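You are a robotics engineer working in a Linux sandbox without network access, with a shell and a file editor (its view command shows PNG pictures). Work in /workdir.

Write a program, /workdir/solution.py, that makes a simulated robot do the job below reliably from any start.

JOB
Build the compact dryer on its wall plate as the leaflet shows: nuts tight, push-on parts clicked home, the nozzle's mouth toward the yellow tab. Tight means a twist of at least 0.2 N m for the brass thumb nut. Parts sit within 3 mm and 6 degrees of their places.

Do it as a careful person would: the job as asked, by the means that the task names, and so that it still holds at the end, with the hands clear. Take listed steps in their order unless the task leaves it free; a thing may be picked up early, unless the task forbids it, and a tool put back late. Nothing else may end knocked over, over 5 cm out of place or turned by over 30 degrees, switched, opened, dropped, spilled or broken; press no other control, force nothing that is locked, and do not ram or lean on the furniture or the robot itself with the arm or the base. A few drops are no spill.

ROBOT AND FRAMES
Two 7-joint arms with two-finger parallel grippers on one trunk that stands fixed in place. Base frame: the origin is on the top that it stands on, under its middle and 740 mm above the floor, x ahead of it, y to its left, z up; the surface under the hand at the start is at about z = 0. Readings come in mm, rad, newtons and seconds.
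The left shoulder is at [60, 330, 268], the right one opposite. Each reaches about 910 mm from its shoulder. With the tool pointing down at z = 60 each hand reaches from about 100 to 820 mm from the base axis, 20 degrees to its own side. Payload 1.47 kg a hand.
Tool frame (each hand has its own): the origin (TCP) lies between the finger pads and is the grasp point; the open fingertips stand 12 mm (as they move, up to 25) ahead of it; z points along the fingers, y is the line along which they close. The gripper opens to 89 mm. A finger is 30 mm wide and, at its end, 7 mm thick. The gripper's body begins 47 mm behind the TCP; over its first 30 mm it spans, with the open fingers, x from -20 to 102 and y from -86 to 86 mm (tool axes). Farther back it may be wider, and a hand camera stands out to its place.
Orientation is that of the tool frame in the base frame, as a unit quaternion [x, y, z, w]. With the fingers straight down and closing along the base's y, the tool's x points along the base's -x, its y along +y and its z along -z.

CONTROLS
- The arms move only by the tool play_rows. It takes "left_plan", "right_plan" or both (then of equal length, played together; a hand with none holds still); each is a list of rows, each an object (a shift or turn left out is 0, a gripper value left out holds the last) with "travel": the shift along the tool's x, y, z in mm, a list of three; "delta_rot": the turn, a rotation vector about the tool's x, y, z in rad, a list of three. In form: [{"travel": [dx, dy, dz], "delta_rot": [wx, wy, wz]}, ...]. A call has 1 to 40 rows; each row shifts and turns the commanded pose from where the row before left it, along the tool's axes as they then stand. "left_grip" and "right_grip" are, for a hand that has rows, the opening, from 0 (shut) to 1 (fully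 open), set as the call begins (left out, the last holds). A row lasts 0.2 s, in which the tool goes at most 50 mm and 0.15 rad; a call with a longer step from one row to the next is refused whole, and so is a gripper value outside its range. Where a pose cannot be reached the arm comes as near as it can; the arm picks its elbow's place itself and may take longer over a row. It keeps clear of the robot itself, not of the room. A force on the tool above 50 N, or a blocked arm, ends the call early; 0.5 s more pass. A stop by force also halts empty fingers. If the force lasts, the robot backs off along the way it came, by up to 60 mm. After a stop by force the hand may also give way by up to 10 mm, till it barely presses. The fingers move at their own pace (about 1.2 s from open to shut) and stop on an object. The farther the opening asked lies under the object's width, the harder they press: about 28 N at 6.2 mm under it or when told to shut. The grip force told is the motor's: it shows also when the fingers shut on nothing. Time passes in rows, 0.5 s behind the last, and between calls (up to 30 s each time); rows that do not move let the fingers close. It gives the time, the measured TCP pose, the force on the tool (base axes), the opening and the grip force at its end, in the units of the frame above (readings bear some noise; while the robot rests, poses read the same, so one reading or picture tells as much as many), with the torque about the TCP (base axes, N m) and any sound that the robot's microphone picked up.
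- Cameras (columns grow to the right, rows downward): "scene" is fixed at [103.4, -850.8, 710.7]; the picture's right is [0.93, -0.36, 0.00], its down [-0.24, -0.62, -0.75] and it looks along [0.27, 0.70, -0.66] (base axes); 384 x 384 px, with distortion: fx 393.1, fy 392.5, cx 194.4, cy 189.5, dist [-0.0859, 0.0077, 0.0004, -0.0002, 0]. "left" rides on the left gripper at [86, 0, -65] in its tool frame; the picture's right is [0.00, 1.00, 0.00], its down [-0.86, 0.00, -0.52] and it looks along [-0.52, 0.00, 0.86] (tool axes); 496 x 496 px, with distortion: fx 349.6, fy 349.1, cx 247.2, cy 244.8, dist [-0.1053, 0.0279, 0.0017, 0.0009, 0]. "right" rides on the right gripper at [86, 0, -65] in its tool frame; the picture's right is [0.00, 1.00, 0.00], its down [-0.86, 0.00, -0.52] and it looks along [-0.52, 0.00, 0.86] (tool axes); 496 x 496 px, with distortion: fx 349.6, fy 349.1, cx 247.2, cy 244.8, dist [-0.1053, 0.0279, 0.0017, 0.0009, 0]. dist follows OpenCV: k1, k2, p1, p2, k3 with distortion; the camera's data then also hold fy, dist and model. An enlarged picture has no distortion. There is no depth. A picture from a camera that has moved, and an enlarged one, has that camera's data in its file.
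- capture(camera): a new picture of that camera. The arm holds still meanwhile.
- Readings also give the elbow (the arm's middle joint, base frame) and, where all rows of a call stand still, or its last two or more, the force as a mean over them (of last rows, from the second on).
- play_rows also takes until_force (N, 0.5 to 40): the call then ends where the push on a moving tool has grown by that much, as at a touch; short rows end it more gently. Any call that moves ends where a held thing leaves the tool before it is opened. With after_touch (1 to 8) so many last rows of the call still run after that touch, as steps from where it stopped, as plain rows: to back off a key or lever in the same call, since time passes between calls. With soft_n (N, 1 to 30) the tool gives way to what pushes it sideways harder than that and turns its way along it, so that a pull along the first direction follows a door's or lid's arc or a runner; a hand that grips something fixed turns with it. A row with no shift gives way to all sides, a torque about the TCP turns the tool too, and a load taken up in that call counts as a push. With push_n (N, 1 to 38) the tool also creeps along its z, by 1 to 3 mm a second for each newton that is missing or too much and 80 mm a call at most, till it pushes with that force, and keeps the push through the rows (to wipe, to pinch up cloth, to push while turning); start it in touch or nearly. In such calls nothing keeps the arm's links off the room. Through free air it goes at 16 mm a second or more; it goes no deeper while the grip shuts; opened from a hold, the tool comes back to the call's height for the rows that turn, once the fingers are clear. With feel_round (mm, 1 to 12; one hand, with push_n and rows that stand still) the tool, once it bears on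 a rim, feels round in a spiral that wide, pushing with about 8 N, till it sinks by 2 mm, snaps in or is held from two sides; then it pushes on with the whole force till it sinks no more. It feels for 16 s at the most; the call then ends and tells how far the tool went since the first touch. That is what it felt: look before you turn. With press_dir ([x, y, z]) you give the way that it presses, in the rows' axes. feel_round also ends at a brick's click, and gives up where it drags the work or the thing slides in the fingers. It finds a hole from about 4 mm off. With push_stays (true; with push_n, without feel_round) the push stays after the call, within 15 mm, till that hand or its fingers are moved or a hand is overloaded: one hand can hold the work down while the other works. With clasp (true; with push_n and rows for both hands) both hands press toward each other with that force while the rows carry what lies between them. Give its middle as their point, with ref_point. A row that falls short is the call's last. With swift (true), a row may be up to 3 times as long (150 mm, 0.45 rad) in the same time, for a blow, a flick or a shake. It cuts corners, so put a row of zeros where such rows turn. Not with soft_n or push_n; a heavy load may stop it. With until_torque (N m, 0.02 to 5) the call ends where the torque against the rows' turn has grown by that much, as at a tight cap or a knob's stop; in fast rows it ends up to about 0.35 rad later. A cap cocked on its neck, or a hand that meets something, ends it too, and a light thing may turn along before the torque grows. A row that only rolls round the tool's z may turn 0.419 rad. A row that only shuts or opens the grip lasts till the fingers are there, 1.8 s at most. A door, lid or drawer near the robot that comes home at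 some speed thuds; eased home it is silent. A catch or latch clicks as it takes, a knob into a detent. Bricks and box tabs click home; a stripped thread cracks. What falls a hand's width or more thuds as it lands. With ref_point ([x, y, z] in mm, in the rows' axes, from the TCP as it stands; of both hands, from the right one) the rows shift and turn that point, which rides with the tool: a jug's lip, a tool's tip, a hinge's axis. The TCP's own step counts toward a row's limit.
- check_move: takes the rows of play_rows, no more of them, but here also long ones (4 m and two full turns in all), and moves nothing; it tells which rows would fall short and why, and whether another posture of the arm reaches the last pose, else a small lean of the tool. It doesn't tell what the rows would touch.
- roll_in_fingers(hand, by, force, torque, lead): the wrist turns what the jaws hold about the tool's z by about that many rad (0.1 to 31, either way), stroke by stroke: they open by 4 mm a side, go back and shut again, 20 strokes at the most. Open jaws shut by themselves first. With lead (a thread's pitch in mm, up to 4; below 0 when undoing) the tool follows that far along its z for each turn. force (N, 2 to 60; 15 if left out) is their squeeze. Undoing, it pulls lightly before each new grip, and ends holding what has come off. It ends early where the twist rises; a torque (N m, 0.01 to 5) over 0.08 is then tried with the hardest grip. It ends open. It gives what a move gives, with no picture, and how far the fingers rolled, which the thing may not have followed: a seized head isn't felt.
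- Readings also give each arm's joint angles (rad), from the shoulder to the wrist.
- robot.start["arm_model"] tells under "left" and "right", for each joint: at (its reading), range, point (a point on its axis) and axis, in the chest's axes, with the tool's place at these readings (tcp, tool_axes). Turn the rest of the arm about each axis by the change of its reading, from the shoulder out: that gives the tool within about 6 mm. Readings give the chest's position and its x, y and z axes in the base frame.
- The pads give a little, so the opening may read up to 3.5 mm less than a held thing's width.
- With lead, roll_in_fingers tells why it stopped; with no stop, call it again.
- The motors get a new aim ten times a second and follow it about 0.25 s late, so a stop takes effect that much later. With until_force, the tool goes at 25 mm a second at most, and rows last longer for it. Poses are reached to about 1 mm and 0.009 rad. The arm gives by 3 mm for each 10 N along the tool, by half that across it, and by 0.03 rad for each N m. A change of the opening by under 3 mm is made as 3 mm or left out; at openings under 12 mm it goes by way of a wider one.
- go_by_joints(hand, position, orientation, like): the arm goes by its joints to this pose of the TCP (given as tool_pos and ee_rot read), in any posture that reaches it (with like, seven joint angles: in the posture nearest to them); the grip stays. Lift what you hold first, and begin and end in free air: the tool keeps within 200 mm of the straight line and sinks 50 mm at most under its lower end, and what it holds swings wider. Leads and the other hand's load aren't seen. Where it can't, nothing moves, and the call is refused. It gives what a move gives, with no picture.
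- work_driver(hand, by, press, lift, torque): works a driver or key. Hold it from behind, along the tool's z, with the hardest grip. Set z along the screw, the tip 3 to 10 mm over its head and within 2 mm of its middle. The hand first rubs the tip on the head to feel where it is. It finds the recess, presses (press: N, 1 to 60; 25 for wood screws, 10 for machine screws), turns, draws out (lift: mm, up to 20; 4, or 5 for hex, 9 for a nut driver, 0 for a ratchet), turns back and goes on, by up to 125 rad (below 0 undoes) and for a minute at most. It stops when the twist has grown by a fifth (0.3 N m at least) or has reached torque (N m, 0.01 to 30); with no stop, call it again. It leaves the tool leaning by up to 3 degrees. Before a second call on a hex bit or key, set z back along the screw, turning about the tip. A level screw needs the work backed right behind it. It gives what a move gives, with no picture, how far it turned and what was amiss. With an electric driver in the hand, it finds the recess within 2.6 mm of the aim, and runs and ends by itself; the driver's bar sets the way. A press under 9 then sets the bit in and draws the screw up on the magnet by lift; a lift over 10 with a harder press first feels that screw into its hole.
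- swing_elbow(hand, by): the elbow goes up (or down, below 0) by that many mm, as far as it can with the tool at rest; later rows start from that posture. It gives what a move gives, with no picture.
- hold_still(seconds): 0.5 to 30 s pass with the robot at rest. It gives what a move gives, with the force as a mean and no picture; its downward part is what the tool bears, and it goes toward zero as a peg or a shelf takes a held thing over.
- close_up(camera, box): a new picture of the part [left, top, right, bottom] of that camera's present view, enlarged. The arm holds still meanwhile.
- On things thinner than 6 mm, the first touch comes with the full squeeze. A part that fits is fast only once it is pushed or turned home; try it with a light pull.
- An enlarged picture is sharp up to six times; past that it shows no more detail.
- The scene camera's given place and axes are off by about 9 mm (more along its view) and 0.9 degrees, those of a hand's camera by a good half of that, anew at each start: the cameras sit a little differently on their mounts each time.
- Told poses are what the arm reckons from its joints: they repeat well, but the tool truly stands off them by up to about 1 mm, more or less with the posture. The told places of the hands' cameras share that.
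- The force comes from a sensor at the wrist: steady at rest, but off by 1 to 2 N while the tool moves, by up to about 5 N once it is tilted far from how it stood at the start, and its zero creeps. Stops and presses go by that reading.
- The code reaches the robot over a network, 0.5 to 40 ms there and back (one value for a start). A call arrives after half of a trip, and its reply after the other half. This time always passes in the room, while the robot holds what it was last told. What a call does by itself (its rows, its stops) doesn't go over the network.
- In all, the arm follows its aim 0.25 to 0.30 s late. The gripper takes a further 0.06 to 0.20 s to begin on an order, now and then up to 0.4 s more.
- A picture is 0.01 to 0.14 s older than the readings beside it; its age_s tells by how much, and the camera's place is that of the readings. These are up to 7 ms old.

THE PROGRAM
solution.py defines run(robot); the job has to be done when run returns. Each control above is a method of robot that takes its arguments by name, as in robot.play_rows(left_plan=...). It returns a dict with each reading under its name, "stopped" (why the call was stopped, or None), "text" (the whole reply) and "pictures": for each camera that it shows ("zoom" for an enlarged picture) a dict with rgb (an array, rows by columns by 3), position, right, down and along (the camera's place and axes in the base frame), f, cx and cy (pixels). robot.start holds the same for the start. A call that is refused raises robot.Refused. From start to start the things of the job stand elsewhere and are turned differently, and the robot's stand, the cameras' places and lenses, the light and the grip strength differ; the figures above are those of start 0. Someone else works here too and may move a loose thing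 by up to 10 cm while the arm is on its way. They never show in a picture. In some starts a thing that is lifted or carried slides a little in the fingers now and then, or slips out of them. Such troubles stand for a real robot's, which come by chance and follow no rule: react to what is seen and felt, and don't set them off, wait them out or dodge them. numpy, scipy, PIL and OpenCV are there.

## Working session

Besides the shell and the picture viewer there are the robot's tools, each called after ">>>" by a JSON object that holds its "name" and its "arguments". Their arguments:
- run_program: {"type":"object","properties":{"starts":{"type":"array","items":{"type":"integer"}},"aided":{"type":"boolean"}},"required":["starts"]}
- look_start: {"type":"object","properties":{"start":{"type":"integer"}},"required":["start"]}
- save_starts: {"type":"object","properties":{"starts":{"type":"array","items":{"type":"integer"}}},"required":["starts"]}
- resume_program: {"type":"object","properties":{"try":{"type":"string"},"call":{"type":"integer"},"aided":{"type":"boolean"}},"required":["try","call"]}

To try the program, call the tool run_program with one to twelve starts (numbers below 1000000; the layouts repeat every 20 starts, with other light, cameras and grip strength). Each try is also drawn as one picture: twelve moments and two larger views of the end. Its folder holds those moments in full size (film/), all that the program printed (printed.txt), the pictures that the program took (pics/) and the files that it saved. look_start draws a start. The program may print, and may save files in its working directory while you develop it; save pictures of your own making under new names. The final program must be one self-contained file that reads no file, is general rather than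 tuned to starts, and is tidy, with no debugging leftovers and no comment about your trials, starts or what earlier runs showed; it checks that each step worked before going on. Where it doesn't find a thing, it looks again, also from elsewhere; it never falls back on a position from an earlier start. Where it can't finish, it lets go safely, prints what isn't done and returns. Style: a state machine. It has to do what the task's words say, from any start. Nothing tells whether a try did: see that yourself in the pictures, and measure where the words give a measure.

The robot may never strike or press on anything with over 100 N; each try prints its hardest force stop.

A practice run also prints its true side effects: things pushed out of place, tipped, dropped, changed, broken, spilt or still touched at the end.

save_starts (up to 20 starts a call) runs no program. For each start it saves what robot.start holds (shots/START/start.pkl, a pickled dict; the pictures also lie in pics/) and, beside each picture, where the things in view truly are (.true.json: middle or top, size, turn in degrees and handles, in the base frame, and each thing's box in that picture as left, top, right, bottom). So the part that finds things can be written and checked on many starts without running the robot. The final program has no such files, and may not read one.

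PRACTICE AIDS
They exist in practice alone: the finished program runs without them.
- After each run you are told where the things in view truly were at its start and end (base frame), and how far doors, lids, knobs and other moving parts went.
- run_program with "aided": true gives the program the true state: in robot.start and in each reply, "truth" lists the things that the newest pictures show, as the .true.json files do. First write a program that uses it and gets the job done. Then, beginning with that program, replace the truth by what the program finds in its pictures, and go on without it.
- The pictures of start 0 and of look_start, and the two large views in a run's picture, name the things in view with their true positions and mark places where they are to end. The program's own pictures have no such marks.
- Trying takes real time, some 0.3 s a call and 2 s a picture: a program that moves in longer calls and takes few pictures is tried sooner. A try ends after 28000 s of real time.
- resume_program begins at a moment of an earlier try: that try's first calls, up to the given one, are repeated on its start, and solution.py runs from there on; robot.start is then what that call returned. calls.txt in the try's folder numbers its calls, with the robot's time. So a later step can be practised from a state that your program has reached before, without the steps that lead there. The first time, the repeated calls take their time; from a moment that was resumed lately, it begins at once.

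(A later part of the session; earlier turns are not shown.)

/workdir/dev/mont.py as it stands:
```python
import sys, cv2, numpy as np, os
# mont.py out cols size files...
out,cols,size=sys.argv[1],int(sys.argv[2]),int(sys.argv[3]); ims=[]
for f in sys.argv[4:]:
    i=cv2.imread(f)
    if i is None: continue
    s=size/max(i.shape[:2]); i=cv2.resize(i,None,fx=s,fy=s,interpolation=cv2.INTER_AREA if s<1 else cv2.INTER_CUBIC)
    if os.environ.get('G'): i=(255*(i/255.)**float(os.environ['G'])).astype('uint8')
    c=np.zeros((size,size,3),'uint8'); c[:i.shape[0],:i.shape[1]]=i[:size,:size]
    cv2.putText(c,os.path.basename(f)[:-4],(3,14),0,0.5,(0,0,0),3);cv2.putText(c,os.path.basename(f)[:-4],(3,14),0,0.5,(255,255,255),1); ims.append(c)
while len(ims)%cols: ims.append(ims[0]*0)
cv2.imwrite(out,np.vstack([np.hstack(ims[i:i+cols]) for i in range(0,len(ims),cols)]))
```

```bash
cd /workdir; cat src/e_arm.py
```

```text
# ---------------------------------------------------------------------------
# The arms, and the room that they move in
# ---------------------------------------------------------------------------

DOWN = frame(axes=np.diag([-1.0, 1.0, -1.0]))
CAMERA = frame((86.4, 0, -64.3), np.array([[0, 1, 0], [-0.856, 0, -0.517], [-0.517, 0, 0.856]]).T)
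CAMERA_LEAN = 31.1
FULL_OPENING = 89.0
OPEN_TABLE = 340.0  # the x, midway between the trunk and the leaflet, toward which routes swerve
LOW_LEVELS = (62, 35, 95, 130)
ALL_LEVELS = (*LOW_LEVELS, 170, 220, 280, 350)
SLIDE = 18.0  # how far a load may slide down in the fingers unnoticed
BALL = np.vstack([[(0, 0, -1)], circle(0.71, -0.71, count=8), circle(1, 0, count=10)])


class Setback(Exception):
    """A step did not go as planned."""


@functools.lru_cache(maxsize=None)
def gripper(width):
    """The gripper's shape, and the skin of the whole hand, at an opening of so many whole mm."""
    shape = gripper_shape(width)
    return shape, np.vstack([skin(shape, 7.0), skin(wrist_shape(), 7.0)])


class Room:
    """How high things stand over each spot of the table, for keeping clear of them."""

    CORNER, SIZE = np.array([-150, -950]), (1000, 1900)

    def __init__(self, things):
        self.blocks = sorted((place(pose, solid.corners) for shape, pose in things for solid in shape.solids),
                             key=lambda corners: corners[:, 2].max())
        self.maps = {}

    def heights(self, margin):
        if margin not in self.maps:
            heights = np.full(self.SIZE, 1.0, np.float32)
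            for corners in self.blocks:
                outline = cv2.convexHull((corners[:, :2] - self.CORNER)[:, ::-1].round().astype(np.int32))
                top = float(corners[:, 2].max() + min(margin, 0.6 * margin + 1))
                cv2.fillConvexPoly(heights, outline, top)
                cv2.polylines(heights, [outline], True, top, max(1, 2 * margin))
            self.maps[margin] = heights
        return self.maps[margin]

    def clear(self, points, margin):
        cells = (points[:, :2] - self.CORNER).round().astype(int).clip(0, np.array(self.SIZE) - 1)
        return bool(np.all(points[:, 2] >= self.heights(margin)[cells[:, 0], cells[:, 1]]))

    def clearance(self, points):
        """The widest of a few margins that all the points keep, or 0."""
        widest = 0
        for margin in (2, 4, 7, 12, 20):
            if not self.clear(points, margin):
                break
            widest = margin
        return widest


class Chain:
    """An arm's joints: where they put the tool, and which angles reach a pose."""

    # How far (rad) each joint stays from its limits; nearer to them, the robot would swing its elbow down.
    SPARE = np.array([0.2, 0.2, 0.2, 0.06, 0.4, 0.3, 0.4])

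    def __init__(self, model, chest):
        self.zero, self.limits = np.array(model["at"]), np.array(model["range"])
        self.points, self.axes = np.array(model["point"]) + chest, unit(np.array(model["axis"]))
        tool_axes = Rotation.from_matrix(np.array(model["tool_axes"]).T).as_matrix()
        self.tool = frame(np.array(model["tcp"]) + chest, tool_axes)
        self.base = self.points[0, :2]
        self.sense = np.sign(self.axes[0, 2])
        self.aside = self.compose([50 * np.sign(self.base[1]), 430, 430, 0, 0, 0])

    def forward(self, joints):
        """The tool's pose, and each joint's place and axis."""
        motion, points, axes = np.eye(4), [], []
        for point, axis, angle in zip(self.points, self.axes, joints - self.zero):
            points.append(place(motion, point))
            axes.append(motion[:3, :3] @ axis)
            rotation = spin(axis * angle)
            motion = motion @ frame(point - rotation @ point, rotation)
        return motion @ self.tool, np.array(points), np.array(axes)

    def inverse(self, pose, joints, rounds=12):
        """Joint angles near the given ones, the elbow drawn upward, that reach the pose; None if there are none."""
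        joints = np.array(joints, float)
        for _ in range(rounds):
            tool, points, axes = self.forward(joints)
            error = np.r_[(pose - tool)[:3, 3] / 300, cv2.Rodrigues(pose[:3, :3] @ tool[:3, :3].T)[0][:, 0]]
            if np.abs(error).max() < 0.003:
                inside = np.all((joints > self.limits[:, 0] + self.SPARE) & (joints < self.limits[:, 1] - self.SPARE))
                return joints if inside else None
            slopes = np.vstack([np.cross(axes, tool[:3, 3] - points).T / 300, axes.T])
            slopes[:, 2] = 0
            step = slopes.T @ np.linalg.solve(slopes @ slopes.T + 1e-4 * np.eye(6), error)
            step[2] = -0.5 * joints[2]
            joints += step * min(1, 0.5 / np.abs(step).max())
        return None

    def posture(self, pose):
        """The usual elbow-up joint angles for a pose, or None."""
        bearing, _, _, roll = self.describe(pose)[:4]
        guess = np.radians([self.sense * bearing, 0, 0, 110, 0, 60, -self.sense * roll])
        return self.inverse(pose, guess, 30)

    def describe(self, pose):
        """A pose as bearing, reach and height from the arm's base, the wrist's roll, and the tool's lean."""
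        out = pose[:2, 3] - self.base
        bearing = heading(out)
        axes = (turn(Z, -bearing) @ pose)[:3, :3]
        lean = unit(np.cross(-Z, axes[:, 2])) * np.arccos(np.clip(-axes[2, 2], -1, 1))
        return np.array([bearing, np.linalg.norm(out), pose[2, 3], heading(spin(-lean) @ axes[:, 0]), *lean[:2]])

    def compose(self, terms):
        bearing, reach, height, roll = terms[:4]
        axes = spin([*terms[4:], 0]) @ (turn(Z, roll + 180) @ DOWN)[:3, :3]
        return shift(*self.base) @ turn(Z, bearing) @ frame((reach, 0, height), axes)

    def links(self, joints):
        """Points on the underside of the forearm and the wrist."""
        points = self.forward(joints)[1]
        centres = np.linspace(points[3], points[4], 7)
        return (centres[:, None] + 62 * BALL).reshape(-1, 3)


def rows_through(start, poses):
    rows = []
    for pose in poses:
        step = invert(start) @ pose
        rows.append({"travel": step[:3, 3].tolist(), "delta_rot": rotvec_of(step).tolist()})
        start = pose
    return rows


def straight(start, goal, stride=30.0):
    distance, angle = gap(start, goal)
    count = int(max(distance / stride, angle / 7)) + 1
    return [between(start, goal, (index + 1) / count) for index in range(count)]


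class Arm:
    """One arm with its gripper and camera."""

    def __init__(self, robot, side):
        self.robot, self.side = robot, side
        self.chain = Chain(robot.start["arm_model"][side], np.array(robot.start["chest position"]))
        self.mount, self.wood, self.parked = np.eye(4), None, False
        self.lens = View(robot.start["pictures"][side])
        self.heard_snap, self.fell_short = False, False
        self.read(robot.start)

    def read(self, reply):
        side = self.side
        self.pose = frame(reply[f"{side}_tool_pos"], Rotation.from_quat(reply[f"{side}_ee_rot"]).as_matrix())
        self.joints = np.array(reply[f"{side}_joint angles"])
        self.force = np.array(reply[f"{side}_wrist_force"])
        self.width, self.elbow = reply[f"{side}_gripper_width"], np.array(reply[f"{side}_elbow"])
        self.stopped, self.text = reply["stopped"] or "", reply["text"]
        self.heard_snap |= "snap" in str(reply.get("heard"))
        self.aim = self.pose

    def call(self, control, **arguments):
        try:
            self.read(getattr(self.robot, control)(**arguments))
        except self.robot.Refused as refusal:
            raise Setback(f"{control} was refused: {refusal}") from refusal

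    def play(self, rows, width=None, **options):
        if width is not None:
            options[f"{self.side}_grip"] = float(np.clip(width / FULL_OPENING, 0, 1))
        for first in range(0, len(rows), 40):
            self.call("play_rows", **{f"{self.side}_plan": rows[first:first + 40]}, **options)
            if self.stopped:
                break

    def follow(self, poses, **options):
        """Go through the poses in free air; anything that stops the arm is a setback.

        Rows count from the commanded pose, which isn't told: aim is a running estimate of it.
        """
        goal = poses[-1]
        for _ in range(2):
            self.play(rows_through(self.aim, poses), **options)
            miss = gap(self.pose, goal)[0]
            if self.stopped or miss > 20:
                break
            if miss < 2:
                log("  miss", (self.pose - goal)[:3, 3], np.degrees(rotvec_of(self.pose @ invert(goal))))  #DEV
                self.aim = between(goal, self.pose, 0.25)
                return
            poses = straight(self.pose, goal)
        if self.stopped or miss > 5:
            self.fell_short = not self.stopped
            raise Setback(f"the {self.side} arm did not get there: {self.stopped or 'it fell short'}")

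    def move(self, goal, stride=30.0, **options):
        self.follow(straight(self.aim, goal, stride), **options)

    def feel(self, way, force, stride=4.0):
        """Shift by way (base axes) until something pushes back with that force; tells whether it did."""
        start, way = self.aim, np.asarray(way, float)
        self.play(rows_through(start, straight(start, shift(*way) @ start, stride)), until_force=force)
        share = (self.pose - start)[:3, 3] @ way / (way @ way) if self.stopped else 1
        self.aim = shift(*share * way) @ start
        return bool(self.stopped)

    def wiggle(self, radius, push):
        """Go once round a small level circle while pushing along the tool, and end where the work lets it rest."""
        middle = self.aim
        ring = [shift(*point) @ middle for point in circle(radius, 0, count=6 + int(5 * radius))]
        self.play(rows_through(middle, [middle, *ring, ring[0], middle, middle]), push_n=push)
        self.aim = shift(z=(self.pose - middle)[2, 3]) @ middle

    def grip(self, width):
        aim = self.aim
        self.play([{}, {}], width)
        self.aim = aim

    def can_follow(self, legs):
        """The robot's own word on whether it gets through these lists of poses and keeps clear of itself."""
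        shares = (1 - np.cos(np.linspace(0, np.pi, 19))) / 2
        poses = [leg[index] for leg in legs for index in np.unique(np.round(shares * (len(leg) - 1)).astype(int))]
        try:
            return "short" not in self.robot.check_move(**{f"{self.side}_plan": rows_through(self.pose, poses)})["text"]
        except self.robot.Refused:
            return False

    def arc(self, start, goal):
        """Poses from start to goal round the arm's base, the wrist rolling the way that its joint allows."""
        first, last = self.chain.describe(start), self.chain.describe(goal)
        distance = abs(np.radians(last[0] - first[0])) * max(first[1], last[1]) + np.linalg.norm((last - first)[1:3])
        angle = abs(last[0] - first[0] + last[3] - first[3]) + np.degrees(np.linalg.norm((last - first)[4:]))
        count = int(max(distance / 35, angle / 7)) + 1
        while True:
            poses = [self.chain.compose(terms) for terms in np.linspace(first, last, count + 1)]
            if all(gap(a, b)[1] < 8 for a, b in zip(poses, poses[1:])):
                return poses[1:]
            count += 1 + count // 5

    def hull(self, width=None, load=()):
        """Points all over the gripper at this opening, and over its load, in the tool's frame."""
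        return np.vstack([gripper(int(round(self.width if width is None else width)))[1], np.reshape(load, (-1, 3))])

    def route(self, start, goal, room, width=None, load=(), levels=ALL_LEVELS):
        """A low way to the goal on which the hand and its load keep clear of the room: up, across, down. Else None."""
        hull, sag = self.hull(width, load), SLIDE - 8 if len(load) else 0
        ends = [min(12, room.clearance(place(pose, hull))) for pose in (start, goal)]
        if not ends[1]:
            return None
        for level, detour in itertools.product(levels, (0, 60, 130)):
            above = [shift(z=max(0, level - place(pose, hull)[:, 2].min())) @ pose for pose in (start, goal)]
            inward = [shift(x=np.clip(OPEN_TABLE - pose[0, 3], -detour, detour)) @ pose for pose in above]
            legs = [(straight(start, above[0]), ends[0], 0), (straight(above[0], inward[0]), max(2, ends[0]), 0),
                    (self.arc(*inward), 12 if gap(*inward)[0] > 40 else min(12, max(2, min(ends))), sag),
                    (straight(inward[1], above[1]) + straight(above[1], goal), ends[1], 0)]
            if all(not margin or room.clear(place(between(a, b, share), hull) - lower * Z, margin)
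                   for poses, margin, lower in legs for a, b in zip(poses[:1] + poses, poses) for share in (0.5, 1)):
                poses = [pose for leg, _, _ in legs for pose in leg]
                if self.reaches(poses, room):
                    return [b for a, b in zip([start] + poses, poses) if max(gap(a, b)) > 0.05] or [goal]
        return None

    def reaches(self, poses, room):
        joints = self.chain.posture(poses[0])
        for pose in poses:
            joints = None if joints is None else self.chain.inverse(pose, joints)
            if joints is None or not room.clear(self.chain.links(joints), 12):
                return False
        return True

    def raise_elbow(self):
        """Swing the elbow back up if it has drifted to the side."""
        joints = self.chain.posture(self.pose)
        if joints is not None:
            sag = self.chain.forward(joints)[1][3, 2] - self.elbow[2]
            if sag > 60:
                self.call("swing_elbow", hand=self.side, by=float(sag))

    def travel(self, poses, then=()):
        """Follow a route if the arm can, and if it can go on through the legs then; tells whether it went."""
        if poses is None or not self.can_follow([poses, *then]):
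            return False
        self.parked = False
        for leg in np.array_split(poses, len(poses) // 15 + 1):
            self.follow(list(leg))
            self.raise_elbow()
        return True

    def rise(self, height):
        """Go straight up toward that height, as far as the arm gets."""
        if self.pose[2, 3] < height:
            self.play(rows_through(self.pose, straight(self.pose, shift(z=height - self.pose[2, 3]) @ self.pose)))

    def unwind(self):
        """Rise into free air, and go aside by the joints, into the usual posture."""
        self.rise(300)
        if self.pose[2, 3] < 220:
            raise Setback(f"the {self.side} hand can't rise")
        aside = self.chain.aside
        self.call("go_by_joints", hand=self.side, position=aside[:3, 3].tolist(),
                  orientation=Rotation.from_matrix(aside[:3, :3]).as_quat().tolist(),
                  like=self.chain.posture(aside).tolist())
        self.parked, self.fell_short = True, False

    def cramped(self):
        """Whether the wrist has turned over, or the arm has just failed to get somewhere."""
        return abs(self.joints[4]) > 2 or self.fell_short

    def look(self, points=None, blockers=()):
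        """A picture, enlarged to hold the given points if there are any."""
        if points is None:
            picture = self.robot.capture(camera=self.side)["pictures"][self.side]
        else:
            self.lens.pose = self.pose @ CAMERA @ self.mount
            pixels = self.lens.project(points)
            pixels = self.lens.centre + 0.97 * (pixels - self.lens.centre)
            side = float(np.clip(np.ptp(pixels, axis=0).max(), 84, self.lens.size.min() - 1))
            corner = ((pixels.min(0) + pixels.max(0) - side) / 2).clip(0, self.lens.size - 1 - side)
            box = [int(value) for value in (*corner, *(corner + side))]
            picture = self.robot.close_up(camera=self.side, box=box)["pictures"]["zoom"]
        return View(picture, self.mount, [(gripper(int(round(self.width)))[0], self.pose), *blockers], self.wood)


def viewpoint(target, distance, slant, facing):
    """The tool's pose from which its camera looks at the target, slant off the vertical, toward that heading."""
    axes = turn(Z, facing) @ turn(Y, CAMERA_LEAN - slant) @ DOWN
    return shift(*(np.asarray(target) - (axes @ CAMERA @ shift(z=distance))[:3, 3])) @ axes
```

```bash
cd /workdir; cat src/f_parts.py; cat dev/dbg.py dev/drop2.py dev/ck.py
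```

```text
# ---------------------------------------------------------------------------
# The parts in the leaflet's order, and the ways of holding them
# ---------------------------------------------------------------------------

ROUND = 15
FINGER_HALF_WIDTH = 15.0
# Degrees of belief that a part is where a picture seems to show it.
DOUBTFUL, PLAUSIBLE, CERTAIN = 0.5, 0.68, 0.83
# How far a fit may shift along, and turn about, each axis (mm and rad).
IN_HAND = np.array([3, 0.3, 0.15, 0.002, 0.01, 0.03])
SLIPPED = np.array([4, 0.5, 4, 0.01, 0.2, 0.1])
NEARBY = np.array([2, 2, 1, 0.001, 0.001, 0.02])
ASKEW = np.array([2, 2, 1.5, 0.04, 0.04, 0.04])
SEATED = np.array([0.7, 0.7, 2, 0.01, 0.01, 0.03])
# Headings along which the fingers may close, the part's width there, and the height and x of the fingertips' middle.
Hold = collections.namedtuple("Hold", "ways width height x", defaults=[0])


class Thing:
    """Something on the table, with its pose as last seen (None while that is unknown)."""

    def __init__(self, name, shape):
        self.name, self.shape = name, shape
        self.pose, self.last_seen = None, None
        corners = shape.corners()
        self.centre, self.size = (corners.min(0) + corners.max(0)) / 2, np.ptp(corners, axis=0).max()

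    def middle(self):
        return place(self.pose, self.centre)


class Assembly(Thing):
    """The wall plate with all that is fitted on it."""

    def take_in(self, part):
        if part.hides_plate:
            board, self.shape = self.shape.solids[:2], Shape()
            self.shape.solids = board
        self.shape.include(part.shape, part.seat)


class Part(Thing):
    """A part of the dryer.

    looks:  its colours (the first one tells it apart), the width of the widest disc that fits in its outline, and
            the share of its edges that a picture usually shows
    period: the turn about its own axis after which it looks the same
    holds:  how the fingers may hold it for putting it in its place; spare_holds only serve to move it about
    seat:   what it goes on, its place on that, and how far above that place it first meets anything
    click:  for a push-on part, the height of the face that takes the push
    thread: for a nut, how far it has to run down its stud
    shiny:  it mirrors the table when seen from the side, so that its colours needn't show
    """

    def __init__(self, name, shape, looks, period, holds, seat, click=None, thread=0.0, shiny=False, spare_holds=()):
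        super().__init__(name, shape)
        (self.colours, self.girth, self.clarity), self.period = looks, period
        self.holds, self.spare_holds = [Hold(*hold) for hold in holds], [Hold(*hold) for hold in spare_holds]
        base, spot, self.entry = seat
        self.seat = shift(*spot) if base is None else base.seat @ shift(*spot)
        self.skin, self.fine_skin = skin(shape, 6.0), skin(shape, 2.5)
        hull = ConvexHull(shape.corners())
        self.levers, self.facets = self.fine_skin.mean(0) - hull.points[hull.vertices], -hull.equations[:, :3]
        self.falls = {}
        self.click, self.thread, self.shiny, self.hides_plate = click, thread, shiny, self.girth > 150
        tilts = [(np.eye(4), period)] + [(turn(X, 90), 360), (turn(Y, 90), 360)][:{ROUND: 1, 180: 2, 360: 0}[period]]
        tilts += [] if self.hides_plate else [(turn(X, 180), period)]
        self.rests = [(self.resting(tilt), 5 if turns == ROUND else turns) for tilt, turns in tilts]
        self.fitted, self.fast, self.surety = False, False, 1.0

    def resting(self, tilt):
        corners = place(tilt, self.shape.corners())
        return shift(*-(corners.min(0) + corners.max(0))[:2] / 2, -corners[:, 2].min()) @ tilt

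    def settled(self, up):
        """The direction in the part that points up once it has come to rest, if this one does as it is let go."""
        round_about = spin(Z * np.radians(heading(up) - ROUND / 2 if self.period == ROUND else 0))
        up = up @ round_about
        key = tuple(up.round(2))
        if key not in self.falls:
            for _ in range(120):
                lever = self.levers[(self.levers @ up).argmax()]
                up = unit(up - 0.03 * unit(lever - (lever @ up) * up))
            self.falls[key] = self.facets[(self.facets @ up).argmax()]
        return round_about @ self.falls[key]

    def nearest_rest(self, pose):
        """The pose in which it comes to rest on the table from this one."""
        rest = self.resting(tipping(pose[:3, :3] @ self.settled(pose[2, :3]), Z) @ frame(axes=pose[:3, :3]))
        return shift(*place(pose - rest, self.centre) * (1, 1, 0)) @ rest

    def at_rest(self, pose):
        distance, angle = gap(pose, self.nearest_rest(pose))
        return distance < 3 and angle < 4

    def nearest_alike(self, pose, other):
        """Of the poses in which the part looks as it does in the first, the one nearest to the other."""
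        if self.period == ROUND:
            return pose @ turn(Z, heading((invert(pose) @ other)[:3, 0]))
        return min((pose @ turn(Z, yaw) for yaw in range(0, 360, self.period)), key=lambda alike: gap(alike, other)[1])

    def squared_up(self, seen, planned, width):
        """Its pose in the tool's frame once the pads have shut on it, from that pose as seen before and as planned."""
        on_round = self.period == 360 and not any(len(hold.ways) == 1 and hold.width == width for hold in self.holds)
        slack = [Y, planned[:3, 2]] if on_round else [Y]
        turned = sum(axis * (axis @ rotvec_of(seen @ invert(planned))) for axis in slack)
        pinch = place(invert(planned), 15 * Z)
        held = frame(axes=spin(turned)) @ planned
        return shift(*place(seen, pinch) * (1, 0, 1) - place(held, pinch)) @ held

    def belief(self, view, pose, agreed):
        """How well the picture bears out that the part is at this pose, its edges agreeing that well; 1 is usual."""
        tinted = colour_agreement(view, coloured(colour_map(view), self.colours), self.shape, pose)
        tinted = max(tinted, 0.7 * self.shiny)
        log("shows", self.name, agreed / self.clarity + 0.3 * (tinted - 0.7), agreed, tinted, place(pose, self.centre), pose[2, 2])  #DEV
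        return agreed / self.clarity + 0.3 * (tinted - 0.7)

    def in_fingers(self, view, tool, held):
        """Its pose in the fingers of a tool, from a picture and that pose as last known, and its edges' agreement."""
        shape, start, axes = self.shape, tool @ held, tool[:3, :3]
        firm, agreed = fit(shape, [view], start, IN_HAND, (3, 2, 1.2, 0.8, 0.6), axes)
        pads, rolls = tool @ shift(z=12), range(-10, 11, 2) if self.period == 360 else [0]
        slides = [pads @ shift(z=z) @ turn(Y, tilt) @ turn(Z, roll) @ invert(pads) @ start
                  for z in range(-4, 17, 2) for tilt in range(-21, 22, 3) for roll in rolls]
        guesses = [start] + [slide for _, slide in best_first(scan(shape, view, slides, 0.8, 7))[:16]]
        loose, better = max((fit(shape, [view], guess, SLIPPED, (3, 2, 1.2, 0.8, 0.6), axes) for guess in guesses),
                            key=lambda entry: evidence(shape, [view], entry[0]))
        for tag, p, a in (("firm", firm, agreed), ("loose", loose, better)):  #DEV
            log("hold", tag, a, (invert(tool) @ p)[:3, 3] - held[:3, 3], np.degrees(rotvec_of(invert(tool) @ p @ invert(held))))  #DEV
        distance, angle = gap(firm, loose)
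        if better > agreed + 0.08 and (distance > 2 or angle > 2):
            log("SLIPPED")  #DEV
            return invert(tool) @ loose, better
        return invert(tool) @ firm, agreed

    @staticmethod
    def top_grips(holds):
        """The tool's poses in the part's frame for these holds, each with the width between the pads."""
        return [(shift(x, 0, height + fingertip(width)) @ turn(Z, way + side) @ DOWN, width)
                for ways, width, height, x in holds for way in ways for side in (0, 180)]

    def pinches(self, up):
        """Lines along which the fingers can close on the part while up (in its axes) points up.

        Each comes with the directions in the part that may point up once it is put down.
        """
        level = X if self.period == 180 or abs(up[2]) > 0.999 else unit(np.cross(Z, up))
        for way in range(0, 360, 90 if self.period == 180 else 15):
            across = spin(Z * np.radians(way)) @ level
            yield across, [Z, np.cross(Z, across), np.cross(across, Z), -Z]
        if self.period < 360:
            for across in (Z, -Z):
                yield across, [X, Y, -X, -Y] if self.period == 180 else [np.cross(level, Z)]

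    def grip(self, across, along, ups, aside, short):
        """A grip across the part and its width there, or None unless the pads would bear on it right opposite.

        It is as deep as the table allows with each of ups (in the part's axes) pointing up, or so much short of that.
        """
        axes = np.array([np.cross(across, along), across, along]).T
        tip = self.centre * Z + 10 * along + aside * axes[:, 0]
        for up in ups:
            lowest = tip @ up - FINGER_HALF_WIDTH * abs(axes[:, 0] @ up) - (self.skin @ up).min()
            tip = tip + max(0.0, 3.0 - lowest) * unit(up - (up @ across) * across)
        tip = tip - short * along
        local = (self.fine_skin - tip) @ axes
        in_line = local[np.abs(local[:, 0]) < FINGER_HALF_WIDTH]
        padded = in_line[in_line[:, 2] < -2]
        if len(padded) < 20 or local[:, 2].min() < -62:
            return None
        low, high = padded[:, 1].min(), padded[:, 1].max()
        if not np.ptp(in_line[:, 1]) - 0.5 < high - low < FULL_OPENING - 10:
            return None
        touched = [padded[np.abs(padded[:, 1] - side) < 0.6, ::2] for side in (low, high)]
        if np.linalg.norm(touched[0][:, None] - touched[1], axis=2).min() > 3:
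            return None
        return frame(tip, axes) @ shift(0, (low + high) / 2, -fingertip(high - low)), high - low


def dryer_parts():
    """The parts in the order in which they are fitted."""
    along_x, along_y, every_way = (90,), (0,), range(0, 180, 15)
    fuse = Part("fuse carrier", fuse_shape(), (["red"], 26, 0.9), 180,
                [(along_x, 26, 15), (along_y, 14, 15)], (None, (-50, 62, PLATE_TOP), 12), click=32)
    terminal = Part("terminal block", terminal_shape(), (["green"], 28, 0.85), 180,
                    [(along_x, 16, 13), (along_y, 32, 13)], (None, (-60, -60, PLATE_TOP), 10), click=28)
    timer = Part("timer", timer_shape(), (["blue"], 36, 0.82), 180,
                 [(along_x, 36, 22), (along_y, 28, 22)], (None, (48, -68, PLATE_TOP), 12), click=42)
    motor = Part("motor", motor_shape(), (["pale", "dark", "brown"], 46, 0.78), ROUND,
                 [(every_way, 46, 19.5)], (None, (36, 22, PLATE_TOP), 16))
    capacitor = Part("capacitor", capacitor_shape(), (["pale", "dark"], 27, 0.82), ROUND,
                     [(every_way, 27, 30)], (None, (-12, -66, PLATE_TOP), 18))
    fan = Part("fan", fan_shape(), (["orange", "red", "brown"], 56, 0.72), ROUND,
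               [(every_way, 56, 4)], (motor, (0, 0, 38), 15), click=15.6)
    housing = Part("fan housing", housing_shape(), (["dark", "pale"], 68, 0.7), 360,
                   [(every_way, 41, 48), ((45, 55, 65), 69, 22)], (None, (36, 22, POST_TOP - 42.4), 40))
    nuts = [Part("thumb nut", nut_shape(), (["yellow"], 25, 0.85), ROUND,
                 [(every_way, 24.8, 8)], (None, (*stud, POST_TOP + 3.5), 12), thread=6.2) for stud in STUDS]
    heater = Part("heater", heater_shape(), (["brown", "pale", "dark"], 40, 0.75), ROUND,
                  [(every_way, 40, 55)], (None, (-48, 0, PLATE_TOP), 14), click=78)
    air_filter = Part("air filter", filter_shape(), (["yellow"], 53, 0.72), ROUND,
                      [(every_way, 53, 4)], (housing, (0, 0, 46), 15), click=18)
    cover = Part("cover", cover_shape(), (["pale"], 175, 0.68), 360, [((80, 90, 100), 46, 99, COLLAR[0])],
                 (None, (0, 0, PLATE_TOP), 88), click=COVER_TOP)
    button = Part("button cap", button_shape(), (["teal"], 28, 0.82), ROUND,
                  [(every_way, 28, 10)], (cover, (*BEZEL, 98), 8), click=18.4)
    nozzle = Part("nozzle", nozzle_shape(), (["pale", "dark"], 46, 0.58), 360,
                  [(along_x, 64.3, 12, -5.1)], (cover, (*COLLAR, COVER_TOP), 16), click=42, shiny=True,
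                  spare_holds=[(range(-30, 31, 10), 54, 12)])
    return [fuse, terminal, timer, motor, capacitor, fan, housing, *nuts, heater, air_filter, cover, button, nozzle]


# ---- development aids (not in the final program)
import pickle, os, time as _time
_LOG = open("log.txt", "w")
_T0 = _time.time()
def log(*a):
    if a[0] in ("CHECKPOINT", "SETBACK"): a += (f"wall {_time.time() - _T0:.0f} cpu {_time.process_time():.0f}",)
    if a[0] == "SETBACK" and _JOB[0].arm.robot.truth and _JOB[0].part:
        key = _JOB[0].part.name.split()[-1]
        a += tuple(f"TRUE {t['centre']} {[v for k, v in t.items() if 'yaw' in k or 'turn' in k]}" for t in _JOB[0].arm.robot.truth if t["name"].endswith(key) and "centre" in t)
    _LOG.write(" ".join(str(np.round(x, 2)) if isinstance(x, (np.ndarray, float)) else str(x) for x in a) + "\n"); _LOG.flush()
np.set_printoptions(precision=2, suppress=True, linewidth=200)
_N = [0]
def show(tag, view, items):
    _N[0] += 1; os.makedirs("ov", exist_ok=True)
    im = (255 * (view.rgb[:, :, ::-1] / 255.) ** 0.75).astype('uint8').copy()
    for shape, pose in items:
        m = Match(view, shape, pose, 0.8)
        for p, s in zip(view.project(place(pose, m.points)), m.support()):
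            cv2.circle(im, tuple((p * 16).round().astype(int).tolist()), 14, (0, 255, 0) if s > 0.5 else (255, 0, 255), -1, cv2.LINE_AA, 4)
    cv2.imwrite(f"ov/{_N[0]:03d}_{tag}.jpg", im, [1, 88])
    job = _JOB[0]
    pickle.dump(dict(png=cv2.imencode('.png', view.rgb)[1], focal=view.focal, centre=view.centre, pose=view.pose, told=view.told, poses=[p for _, p in items], tool=job.arm.pose, width=job.arm.width, held=job.held,
                     part=job.part and job.part.name, things={i: t.pose for i, t in enumerate([job.plate, job.leaflet, *job.parts])}), open(f"ov/{_N[0]:03d}_{tag}.pkl", "wb"))
    log(f"  ov{_N[0]:03d}")
_JOB = [None]; OFFSET = {}
def checkpoint(job):
    st = dict(names=[t.name for t in [job.plate, job.leaflet, *job.parts]], things=[(t.pose, getattr(t, "fitted", None), t.last_seen) for t in [job.plate, job.leaflet, *job.parts]], bare=job.bare, arm=job.arms.index(job.arm),
              arms=[(a.mount, a.wood, a.parked) for a in job.arms], seen=job.plate_seen_by and job.plate_seen_by.side)
    t = job.arm.robot.n
    pickle.dump(st, open(f"ck_{t}.pkl", "wb")); log("CHECKPOINT", t)
def resume(job):
    _JOB[0] = job
    if job.arm.robot.start["time_s"] > 1:
        st = pickle.load(open(RESUME, "rb")); th = st["things"]
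        if "names" not in st: th = th[:-2] + th[:-3:-1]
        for t, (p, f, l) in zip([job.plate, job.leaflet, *job.parts], th):
            t.pose = p
            if not isinstance(t, Part): continue
            t.last_seen = l
            if f is not None and f is not False: t.fitted, t.pose = True, None; job.plate.take_in(t)
        job.bare, job.arm = st["bare"], job.arms[st["arm"]]
        for a, (m, w, p) in zip(job.arms, st["arms"]): a.mount, a.wood, a.parked = m, w, p
        job.uncalibrated = []; job.plate_seen_by = job.arms[st["seen"] == "right"] if st.get("seen") else job.arm
        job.start = job.choose
class Spy:
    def __init__(s, robot):
        s._r = robot; s.Refused = robot.Refused; s.start = dict(robot.start); s.n = 0; s.truth = robot.start.get("truth"); s.t = 0
        if s.start["time_s"] > 1:
            s.n = int(RESUME.split("_")[-1][:-4]) + 1
            old = pickle.load(open(os.path.dirname(RESUME) + "/start.pkl", "rb"))
            s.start = {**old, **robot.hold_still(seconds=0.5), "pictures": old["pictures"]}
        pickle.dump(s.start, open("start.pkl", "wb"))
    def __getattr__(s, name):
        f = getattr(s._r, name)
        def g(**k):
            s.n += 1
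            if s.n > 5000 or _time.process_time() > 2500: raise RuntimeError("too many calls or too long")
            try: r = f(**k)
            except s.Refused as e: log(f"  #{s.n} {name} REFUSED", e); raise
            s.last = r
            if r.get("truth"): s.truth = r["truth"]
            h = k.get("hand") or ("left" if "left_plan" in k else "right")
            if name == "check_move":
                if "short" in r["text"]: log(f"  #{s.n} check:", r["text"][:200])
            elif h + "_tool_pos" in r:
                s.t = r["time_s"]
                extra = [l for l in r["text"].split("\n") if not l.startswith(("left_", "right_", "chest", "time_s", "left joints", "right joints"))]
                log(f"  #{s.n} t{r['time_s']} {name[:4]} {h[0]}", " ".join(f"{a.replace(h + '_', '')}={len(b) if a.endswith('plan') else round(b, 2) if isinstance(b, float) else b}" for a, b in k.items() if a not in ("position", "orientation", "like", "hand")),
                    r[h + "_tool_pos"], "F", r[h + "_wrist_force"], "w", r[h + "_gripper_width"], f"e{r[h + '_elbow'][2]:.0f}" + (" J" + str(np.round(r[h + "_joint angles"], 1)) if abs(r[h + "_joint angles"][2]) > 0.7 else ""), " | ".join(extra).replace("the force on the tool changed by as much as was asked", "FORCE").split("; the commanded pose now")[0])
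            return r
        return g

def keep_hunt(job, part, views, middles, spread):
    _N[0] += 1
    key = part.name.split()[-1]
    true = [t["centre"] for t in (job.arm.robot.truth or []) if t["name"].endswith(key) and "centre" in t]
    log("HUNT", _N[0], part.name, middles[0], spread, len(views), "TRUE", true)
    pickle.dump(dict(part=job.parts.index(part), tints=[np.packbits(v.tint) for v in views], middles=middles, spread=spread, true=true,
                     things=[(t.pose, getattr(t, "fitted", None)) for t in [job.plate, job.leaflet, *job.parts]],
                     views=[dict(png=cv2.imencode('.png', v.rgb)[1], focal=v.focal, centre=v.centre, pose=v.pose, tool=v.blockers[0][1]) for v in views]), open(f"hunt_{_N[0]:03d}.pkl", "wb"))

# ---- practice only: let each part fall once, somewhere along a carry
_carry, _DONE, _RNG = Job.carry, set(), [None]
def carry(self):
    if _RNG[0] is None: _RNG[0] = np.random.default_rng(int(abs(self.plate.pose[1, 3] * 1000)) + SEED)
    r, arm = _RNG[0], self.arm
    if self.part not in _DONE and self.parts.index(self.part) in DROP and (self.transfer.final or r.random() < 0.5):
        poses = self.transfer.carrying(arm.aim, self.held, self.room())
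        if poses and arm.can_follow([poses]):
            cut = int(r.integers(min(4, len(poses) - 1), len(poses)))
            arm.follow(poses[:cut])
            _DONE.add(self.part); log("DROPPING", self.part.name, cut, len(poses), place(arm.pose @ self.held, self.part.centre))
            pinch = arm.aim @ shift(z=15)
            tilt = r.uniform(-25, 25) * (not self.part.hides_plate)
            if not self.room().clear(place(pinch @ turn(Y, tilt) @ shift(z=-15), arm.hull(self.transfer.width + 8, place(self.held, self.part.skin))), 4): tilt = 0
            arm.move(pinch @ turn(Y, tilt) @ shift(z=-15))
            way = (poses[min(cut + 1, len(poses) - 1)] - poses[cut - 1])[:3, 3] * (1, 1, 0)
            arm.play(rows_through(arm.aim, straight(arm.aim, shift(*way) @ arm.aim)), self.transfer.width + 5)
            arm.grip(self.transfer.width + 12)
            raise Setback("dropped on purpose")
    return _carry(self)
Job.carry = carry
SEED, DROP = 1, range(3, 14)
exec(open('/workdir/dev/data.py').read())
import time
def log(*a): pass
class R:
    Refused=KeyError
    def __init__(s,run): s.start=ld(f'/workdir/runs/{run}/start.pkl')
def from_ck(run,n):
    job=Job(R(run)); st=pickle.load(open(f'/workdir/runs/{run}/ck_{n}.pkl','rb'))
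    for t,(p,f,l) in zip([job.plate,job.leaflet,*job.parts],st['things']):
        t.pose=p
        if isinstance(t,Part) and f: t.fitted,t.pose=True,None; job.plate.take_in(t)
    job.bare=st['bare']
    for a in job.arms: a.aim=a.pose=a.chain.aside; a.parked=True
    return job
```

```bash
cd /workdir; ls runs/038_start110/ov | sed -n 25,40p; python3 dev/mont.py pics/a.png 3 420 runs/038_start110/ov/*028*.jpg runs/038_start110/ov/*029*.jpg runs/038_start110/ov/*030*.jpg runs/038_start110/ov/*031*.jpg runs/038_start110/ov/*034*.jpg runs/038_start110/ov/*035*.jpg
```

```text
013_rec.jpg
013_rec.pkl
014_rec.jpg
014_rec.pkl
015_rec.jpg
015_rec.pkl
016_rec.jpg
016_rec.pkl
017_rec.jpg
017_rec.pkl
018_rec.jpg
018_rec.pkl
019_rec.jpg
019_rec.pkl
020_rec.jpg
020_rec.pkl
```

View /workdir/pics/a.png

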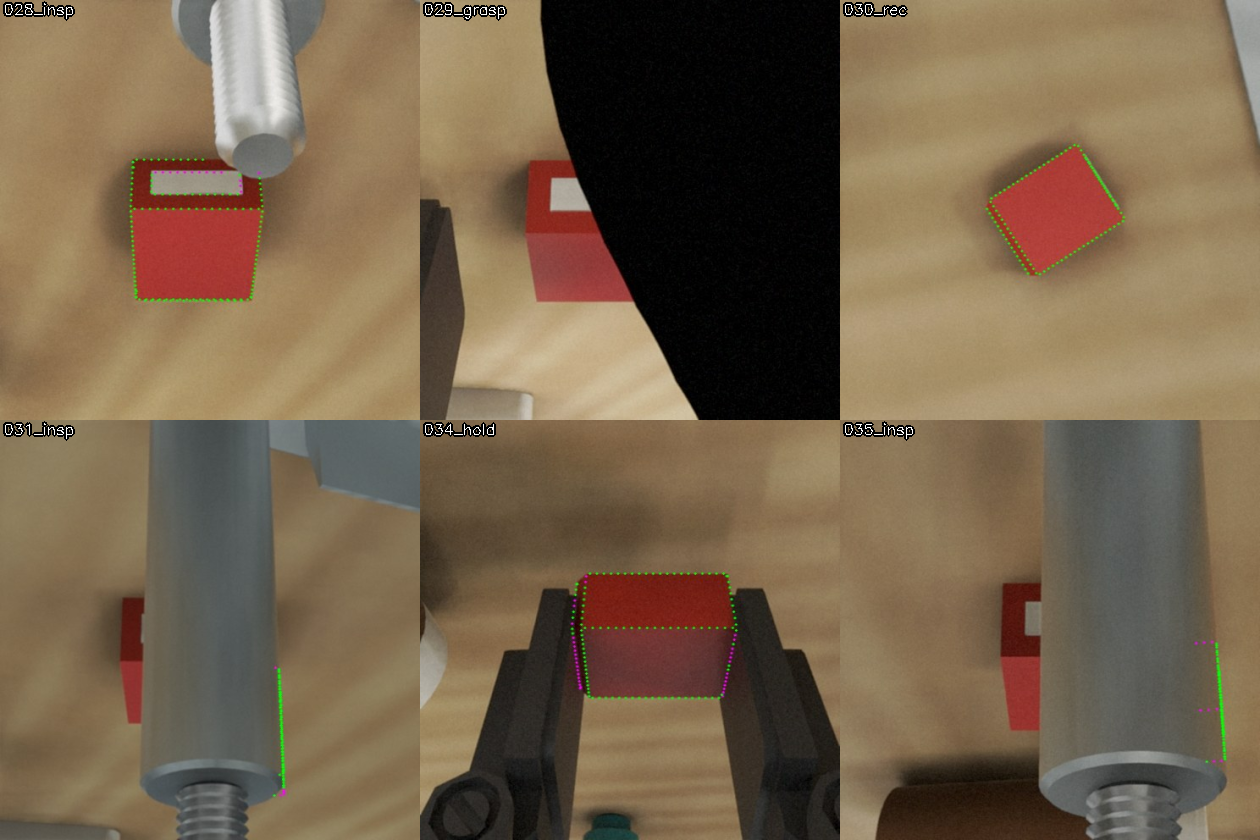

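```bash
cd /workdir; grep -n "ov028" runs/038_start110/log.txt | head -1; awk '/ov027/{f=1} f{print; n++} n>75{exit}' runs/038_start110/log.txt | grep -v "miss\|check:" | cut -c1-190
```

```text
145:  ov028
  ov027
CHECKPOINT 96 wall 73 cpu 21
STATE choose None
  #98 t125.3 play l plan=9 [422.2, 270.0, 246.0] F [-0.9, 0.3, -0.2] w 88.8 e549 
  #99 t127.5 play l plan=8 [382.4, 227.4, 92.8] F [0.1, 1.1, 0.0] w 88.8 e562 
transfer fuse carrier left False 26.0 52.0 pick [-14.58 325.15  31.81 -56.34   0.29   0.19] put [-63.25 492.71  27.11 -91.61  -1.13   0.03] [ 261.34 -119.37    0.51]
STATE inspect fuse carrier
inspect evidence 67.92 68.41 (np.float64(0.038473047606359896), np.float64(0.002002455674954727))
inspect 1.23 0.06
  ov028
shows fuse carrier 1.05 0.92 0.81 [370.65 256.29   7.03] -0.0
STATE grasp fuse carrier
  #101 t129.3 play l plan=1 grip=0.58 [378.5, 235.7, 68.8] F [-0.3, 0.6, -0.8] w 52.1 e560 
  #102 t131.9 play l plan=10 until_force=6 [373.9, 248.5, 31.8] F [-0.4, 0.7, -0.5] w 52.1 e554 
shows fuse carrier -0.09 0.0 0.41 [370.65 256.29   7.03] -0.0
  ov029
SETBACK the fuse carrier has moved wall 78 cpu 23 TRUE [371.0, 255.0, 7.0] [109.0]
STATE recover fuse carrier
STATE back_off fuse carrier
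  #105 t133.2 play l plan=3 [380.6, 226.8, 93.2] F [-0.1, 0.1, -1.1] w 52.1 e562 
STATE survey fuse carrier
  #107 t135.4 play l plan=8 [355.2, 249.1, 267.2] F [-0.8, 0.0, -0.1] w 52.1 e507 
  #108 t137.3 play l plan=7 [332.1, 266.7, 420.3] F [-0.8, -0.3, 0.5] w 52.1 e446 
  #109 t138.9 play l plan=2 grip=1.0 [332.2, 266.8, 420.1] F [-0.7, -0.1, 0.3] w 88.8 e446 
shows fuse carrier 1.13 0.94 0.98 [370.27 255.43   7.  ] -0.0
  ov030
STATE choose fuse carrier
  #113 t143.9 play l plan=9 [396.8, 443.2, 425.6] F [-0.8, 0.3, 1.3] w 88.8 e540 
  #114 t146.3 play l plan=9 [336.2, 660.1, 429.5] F [0.1, 0.2, 0.0] w 88.8 e565 
  #116 t149.3 play r plan=12 [499.6, -508.4, 345.4] F [-0.2, 0.4, -0.1] w 88.8 e564 
  #117 t152.2 play r plan=12 [575.6, -260.2, 254.0] F [-0.1, 0.1, 0.4] w 88.8 e560 
  #118 t155.2 play r plan=12 [508.9, 15.7, 162.1] F [0.3, -0.1, 0.3] w 88.8 e534 J[-0.2  0.3  0.8  2.1  0.2  0.6  1.5] 
  #119 t158.1 play r plan=12 [386.1, 206.9, 85.5] F [0.1, 0.3, 0.3] w 88.8 e468 J[0.3 0.7 0.7 1.9 0.2 0.4 1.8] 
transfer fuse carrier right False 26.0 52.0 pick [  61.2   653.21   31.98 -132.18    0.45   -0.41] put [ 31.5  440.02  29.56  95.85   0.95   0.1 ] [420. -80.   0.]
STATE inspect fuse carrier
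inspect evidence 18.83 40.89 (np.float64(22.19473185397572), np.float64(120.02661742816288))
inspect 15.96 115.99
  ov031
shows fuse carrier 0.75 0.87 0.0 [357.95 276.4   13.  ] -0.0
SETBACK the fuse carrier is not where it was wall 89 cpu 26 TRUE [371.0, 255.0, 7.0] [109.0]
STATE recover fuse carrier
STATE back_off fuse carrier
  #122 t160.0 play r plan=3 [398.5, 171.5, 138.5] F [0.3, 0.1, 0.1] w 88.8 e501 J[0.1 0.5 0.8 2.  0.3 0.5 1.8] 
STATE survey fuse carrier
  #124 t163.4 play r plan=14 [572.0, -135.5, 237.0] F [0.2, 0.3, 0.3] w 88.8 e552 J[-0.5  0.1  0.7  2.   0.3  0.9  1.2] 
  #125 t164.2 play r plan=1 [572.0, -138.2, 235.6] F [0.3, 0.4, 0.5] w 88.8 e552 J[-0.5  0.1  0.7  2.   0.3  0.9  1.2] 
  #126 t167.5 play r plan=14 [531.8, -453.1, 333.5] F [0.1, 0.1, 0.3] w 88.8 e564 
  #127 t170.9 play r plan=14 [336.0, -658.9, 431.7] F [0.3, 0.2, -0.2] w 88.8 e565 
  #129 t173.2 play l plan=9 [397.2, 441.4, 424.2] F [-0.7, 0.0, 0.0] w 88.8 e540 
  #130 t175.6 play l plan=9 [331.1, 265.4, 419.7] F [-0.5, 0.1, 0.7] w 88.8 e446 
shows fuse carrier 1.13 0.94 0.98 [370.18 255.45   7.  ] -0.0
  ov032
STATE choose fuse carrier
  #134 t185.3 play l plan=11 [384.0, 259.1, 93.3] F [0.5, 0.0, -0.2] w 88.8 e564 
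transfer fuse carrier left False 32.0 58.0 pick [-13.31 321.17  29.64  32.33  -0.09   0.15] put [-11.03 369.28  29.63   0.07  -0.     0.17] [423.04 275.71   7.  ]
STATE inspect fuse carrier
inspect evidence 64.71 65.18 (np.float64(0.0365791795029475), np.float64(0.002242508695003362))
inspect 0.39 0.1
```

```bash
cd /workdir; awk '/CHECKPOINT 648/{f=1} f{print; n++} n>62{exit}' runs/038_start105/log.txt | grep -v "miss\|  ov\|shows\|inspect " | cut -c1-230 | head -40
```

```text
CHECKPOINT 648 wall 683 cpu 222
STATE choose fan housing
  #650 t1060.9 play r plan=12 [532.0, -204.1, 240.2] F [0.2, 0.6, 0.0] w 88.8 e524 J[-1.5 -0.5  1.6  1.9  0.5  1.3 -0.4] 
  #651 t1063.9 play r plan=12 [491.7, -479.4, 339.0] F [0.2, 1.4, 0.0] w 88.8 e544 J[-1.9 -0.4  1.3  1.8  0.4  1.5 -0.3] 
  #652 t1064.6 play r plan=1 [493.6, -478.4, 338.6] F [0.0, 1.1, -0.3] w 88.8 e544 J[-1.9 -0.4  1.3  1.8  0.4  1.5 -0.3] 
  #653 t1067.4 play r plan=11 [336.1, -658.6, 431.3] F [0.2, 1.5, -0.2] w 88.8 e558 J[-2.1 -0.3  1.1  1.6  0.2  1.7 -0.2] 
  #654 t1069.6 go_b r  [336.6, -659.5, 429.6] F [0.0, 1.1, 0.2] w 88.8 e565 
  #656 t1072.6 play l plan=12 [501.2, 455.8, 340.4] F [-0.1, 0.2, 0.0] w 88.3 e565 
  #657 t1075.5 play l plan=11 [528.5, 201.8, 256.3] F [0.1, 0.1, 0.0] w 88.3 e564 
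  #658 t1078.3 play l plan=11 [413.6, -41.5, 173.5] F [0.3, -0.3, 0.3] w 88.3 e555 
  #659 t1079.0 play l plan=1 [414.8, -41.2, 175.8] F [0.4, -0.1, 0.1] w 88.3 e556 
  #660 t1081.8 play l plan=11 [177.1, -199.0, 94.2] F [0.5, -0.4, 0.5] w 88.3 e528 
transfer thumb nut left False 24.8 50.8 pick [-78.93 558.47  31.6  -37.52  -0.21  -0.28] put [-69.03 498.11  31.6    0.46   0.    -0.35] [ 240. -140.    0.]
STATE grasp thumb nut
  #662 t1083.7 play l plan=1 grip=0.57 [173.4, -207.6, 69.8] F [0.5, -0.3, 0.2] w 50.4 e515 
  #663 t1086.4 play l plan=11 until_force=6 [167.0, -220.3, 32.3] F [0.7, -0.2, 0.3] w 50.4 e494 
grasp off 0.88 [-0.09 -0.04 -0.37]
  #665 t1088.2 play l plan=2 grip=0.14 [166.9, -220.1, 31.9] F [0.7, -0.3, 0.3] w 24.8 e494 
STATE carry thumb nut
  #667 t1089.8 play l plan=8 [176.4, -201.1, 94.7] F [0.7, -0.2, -0.2] w 24.8 e527 left hand out of reach, approached as far as the arm can: row 5 (row 5: the arm would meet the other arm; short by 4.0 mm and 0.0 rad)
SETBACK the left arm did not get there: it fell short wall 719 cpu 237 TRUE [174.0, -206.0, 73.0] [67.0] TRUE [440.0, -353.0, 10.0] [36.0]
STATE recover thumb nut
  #668 t1090.8 play l plan=2 grip=0.14 [176.6, -201.2, 94.4] F [0.7, -0.3, -0.2] w 24.8 e527 
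STATE put_back thumb nut
  #669 check: left hand would fall short: row 1, 2, 3, 4, 5, 8 (row 1: the arm would meet the other arm; short by 13.0 mm and 0.0 rad; another posture of the arm reaches the last pose)
  #670 check: left hand would fall short: row 1, 2, 3, 4 (row 1: the arm would meet the other arm; short by 13.0 mm and 0.0 rad; another posture of the arm reaches the last pose)
  #671 check: left hand would fall short: row 1, 2, 3, 4, 5 (row 1: the arm would meet the other arm; short by 13.0 mm and 0.0 rad; another posture of the arm reaches the last pose)
  #672 check: left hand would fall short: row 1, 2, 3, 4, 5 (row 1: the arm would meet the other arm; short by 13.0 mm and 0.0 rad; another posture of the arm reaches the last pose)
  #673 check: left hand would fall short: row 1, 2, 3, 4 (row 1: the arm would meet the other arm; short by 13.0 mm and 0.0 rad; another posture of the arm reaches the last pose)
  #674 check: left hand would fall short: row 1, 2, 3, 4, 5 (row 1: the arm would meet the other arm; short by 13.0 mm and 0.0 rad; another posture of the arm reaches the last pose)
  #675 check: left hand would fall short: row 1, 2, 3, 4, 5 (row 1: the arm would meet the other arm; short by 13.0 mm and 0.0 rad; another posture of the arm reaches the last pose)
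  #676 check: left hand would fall short: row 1, 2, 3, 4, 5, 6, 7 (row 1: the arm would meet the other arm; short by 13.0 mm and 0.0 rad; another posture of the arm reaches the last pose)
  #677 check: left hand would fall short: row 1, 2, 3, 4, 5, 6, 7 (row 1: the arm would meet the other arm; short by 13.0 mm and 0.0 rad; another posture of the arm reaches the last pose)
  #678 check: left hand would fall short: row 1, 2, 3, 4, 5, 6, 7, 8 (row 1: the arm would meet the other arm; short by 13.0 mm and 0.0 rad; another posture of the arm reaches the last pose)
  #679 check: left hand would fall short: row 1, 2, 3, 4, 5 (row 1: the arm would meet the other arm; short by 13.0 mm and 0.0 rad; another posture of the arm reaches the last pose)
  #680 t1095.6 play l plan=18 until_force=2.5 [176.7, -202.6, 32.1] F [0.7, 0.0, 0.5] w 24.8 e500 stopped in row 18 (left hand): FORCE
STATE back_off thumb nut
  #681 t1096.7 play l plan=2 grip=0.37 [176.8, -201.8, 32.0] F [0.6, -0.5, 0.4] w 32.9 e500 
  #683 t1098.1 play l plan=3 [185.5, -181.0, 92.7] F [0.6, -0.4, 0.4] w 32.9 e532 J[ 0.6  0.3  0.7  2.2  0.1  0.4 -0.9] 
STATE survey thumb nut
```

```bash
cd /workdir; awk '/CHECKPOINT 1018/{f=1} f{print}' runs/038_start110/log.txt | grep -n "SETBACK\|DROPP\|hunted\|  ov\|HUNT" | cut -c1-200 | head -30;  awk '/CHECKPOINT/{c=$0} /SETBACK no hand/{print c; print}' runs/038_start116/log.txt | cut -c1-200
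```

```text
18:  ov255
30:DROPPING thumb nut 12 14 [350.57  80.38 108.23]
35:SETBACK dropped on purpose wall 1818 cpu 833 TRUE [378.0, 39.0, 15.0] [36.0] TRUE [337.0, -73.0, 10.0] [-32.0]
61:  ov256
62:  ov257
63:  ov258
64:HUNT 259 thumb nut [364.48  90.83  25.  ] 125 3 TRUE [[378.0, 39.0, 15.0], [337.0, -73.0, 10.0]]
65:hunted thumb nut 0.78 [377.13  40.08  16.06] [0.35 0.82 0.46] False
66:  ov260
67:  ov261
68:  ov262
79:HUNT 263 thumb nut [377.13  40.08  16.06] 20 3 TRUE [[378.0, 39.0, 15.0], [337.0, -73.0, 10.0]]
80:hunted thumb nut 0.89 [376.83  40.39  16.41] [0.36 0.8  0.47] False
81:  ov264
82:  ov265
83:  ov266
100:  ov267
115:  ov268
130:SETBACK no hand reaches the thumb nut wall 1954 cpu 905 TRUE [378.0, 39.0, 15.0] [36.0] TRUE [220.0, -121.0, 10.0] [-24.0]
155:  ov269
156:  ov270
157:  ov271
158:HUNT 272 thumb nut [364.46  91.01  25.  ] 125 3 TRUE [[378.0, 39.0, 15.0], [220.0, -121.0, 10.0]]
159:hunted thumb nut 0.8 [377.72  39.99  14.62] [0.36 0.82 0.45] False
160:  ov273
161:  ov274
162:  ov275
173:HUNT 276 thumb nut [377.72  39.99  14.62] 20 3 TRUE [[378.0, 39.0, 15.0], [220.0, -121.0, 10.0]]
174:hunted thumb nut 0.94 [376.5   40.26  14.36] [0.37 0.81 0.47] False
175:  ov277
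CHECKPOINT 1073 wall 1728 cpu 677
SETBACK no hand reaches the thumb nut wall 2054 cpu 846 TRUE [392.0, 54.0, 80.0] [-11.0] TRUE [343.0, 165.0, 18.0] [69.0]
CHECKPOINT 1073 wall 1728 cpu 677
SETBACK no hand reaches the thumb nut wall 2135 cpu 894 TRUE [392.0, 54.0, 80.0] [-11.0] TRUE [343.0, 165.0, 18.0] [69.0]
CHECKPOINT 1073 wall 1728 cpu 677
SETBACK no hand reaches the thumb nut wall 2220 cpu 943 TRUE [392.0, 54.0, 80.0] [-11.0] TRUE [343.0, 165.0, 18.0] [69.0]
```

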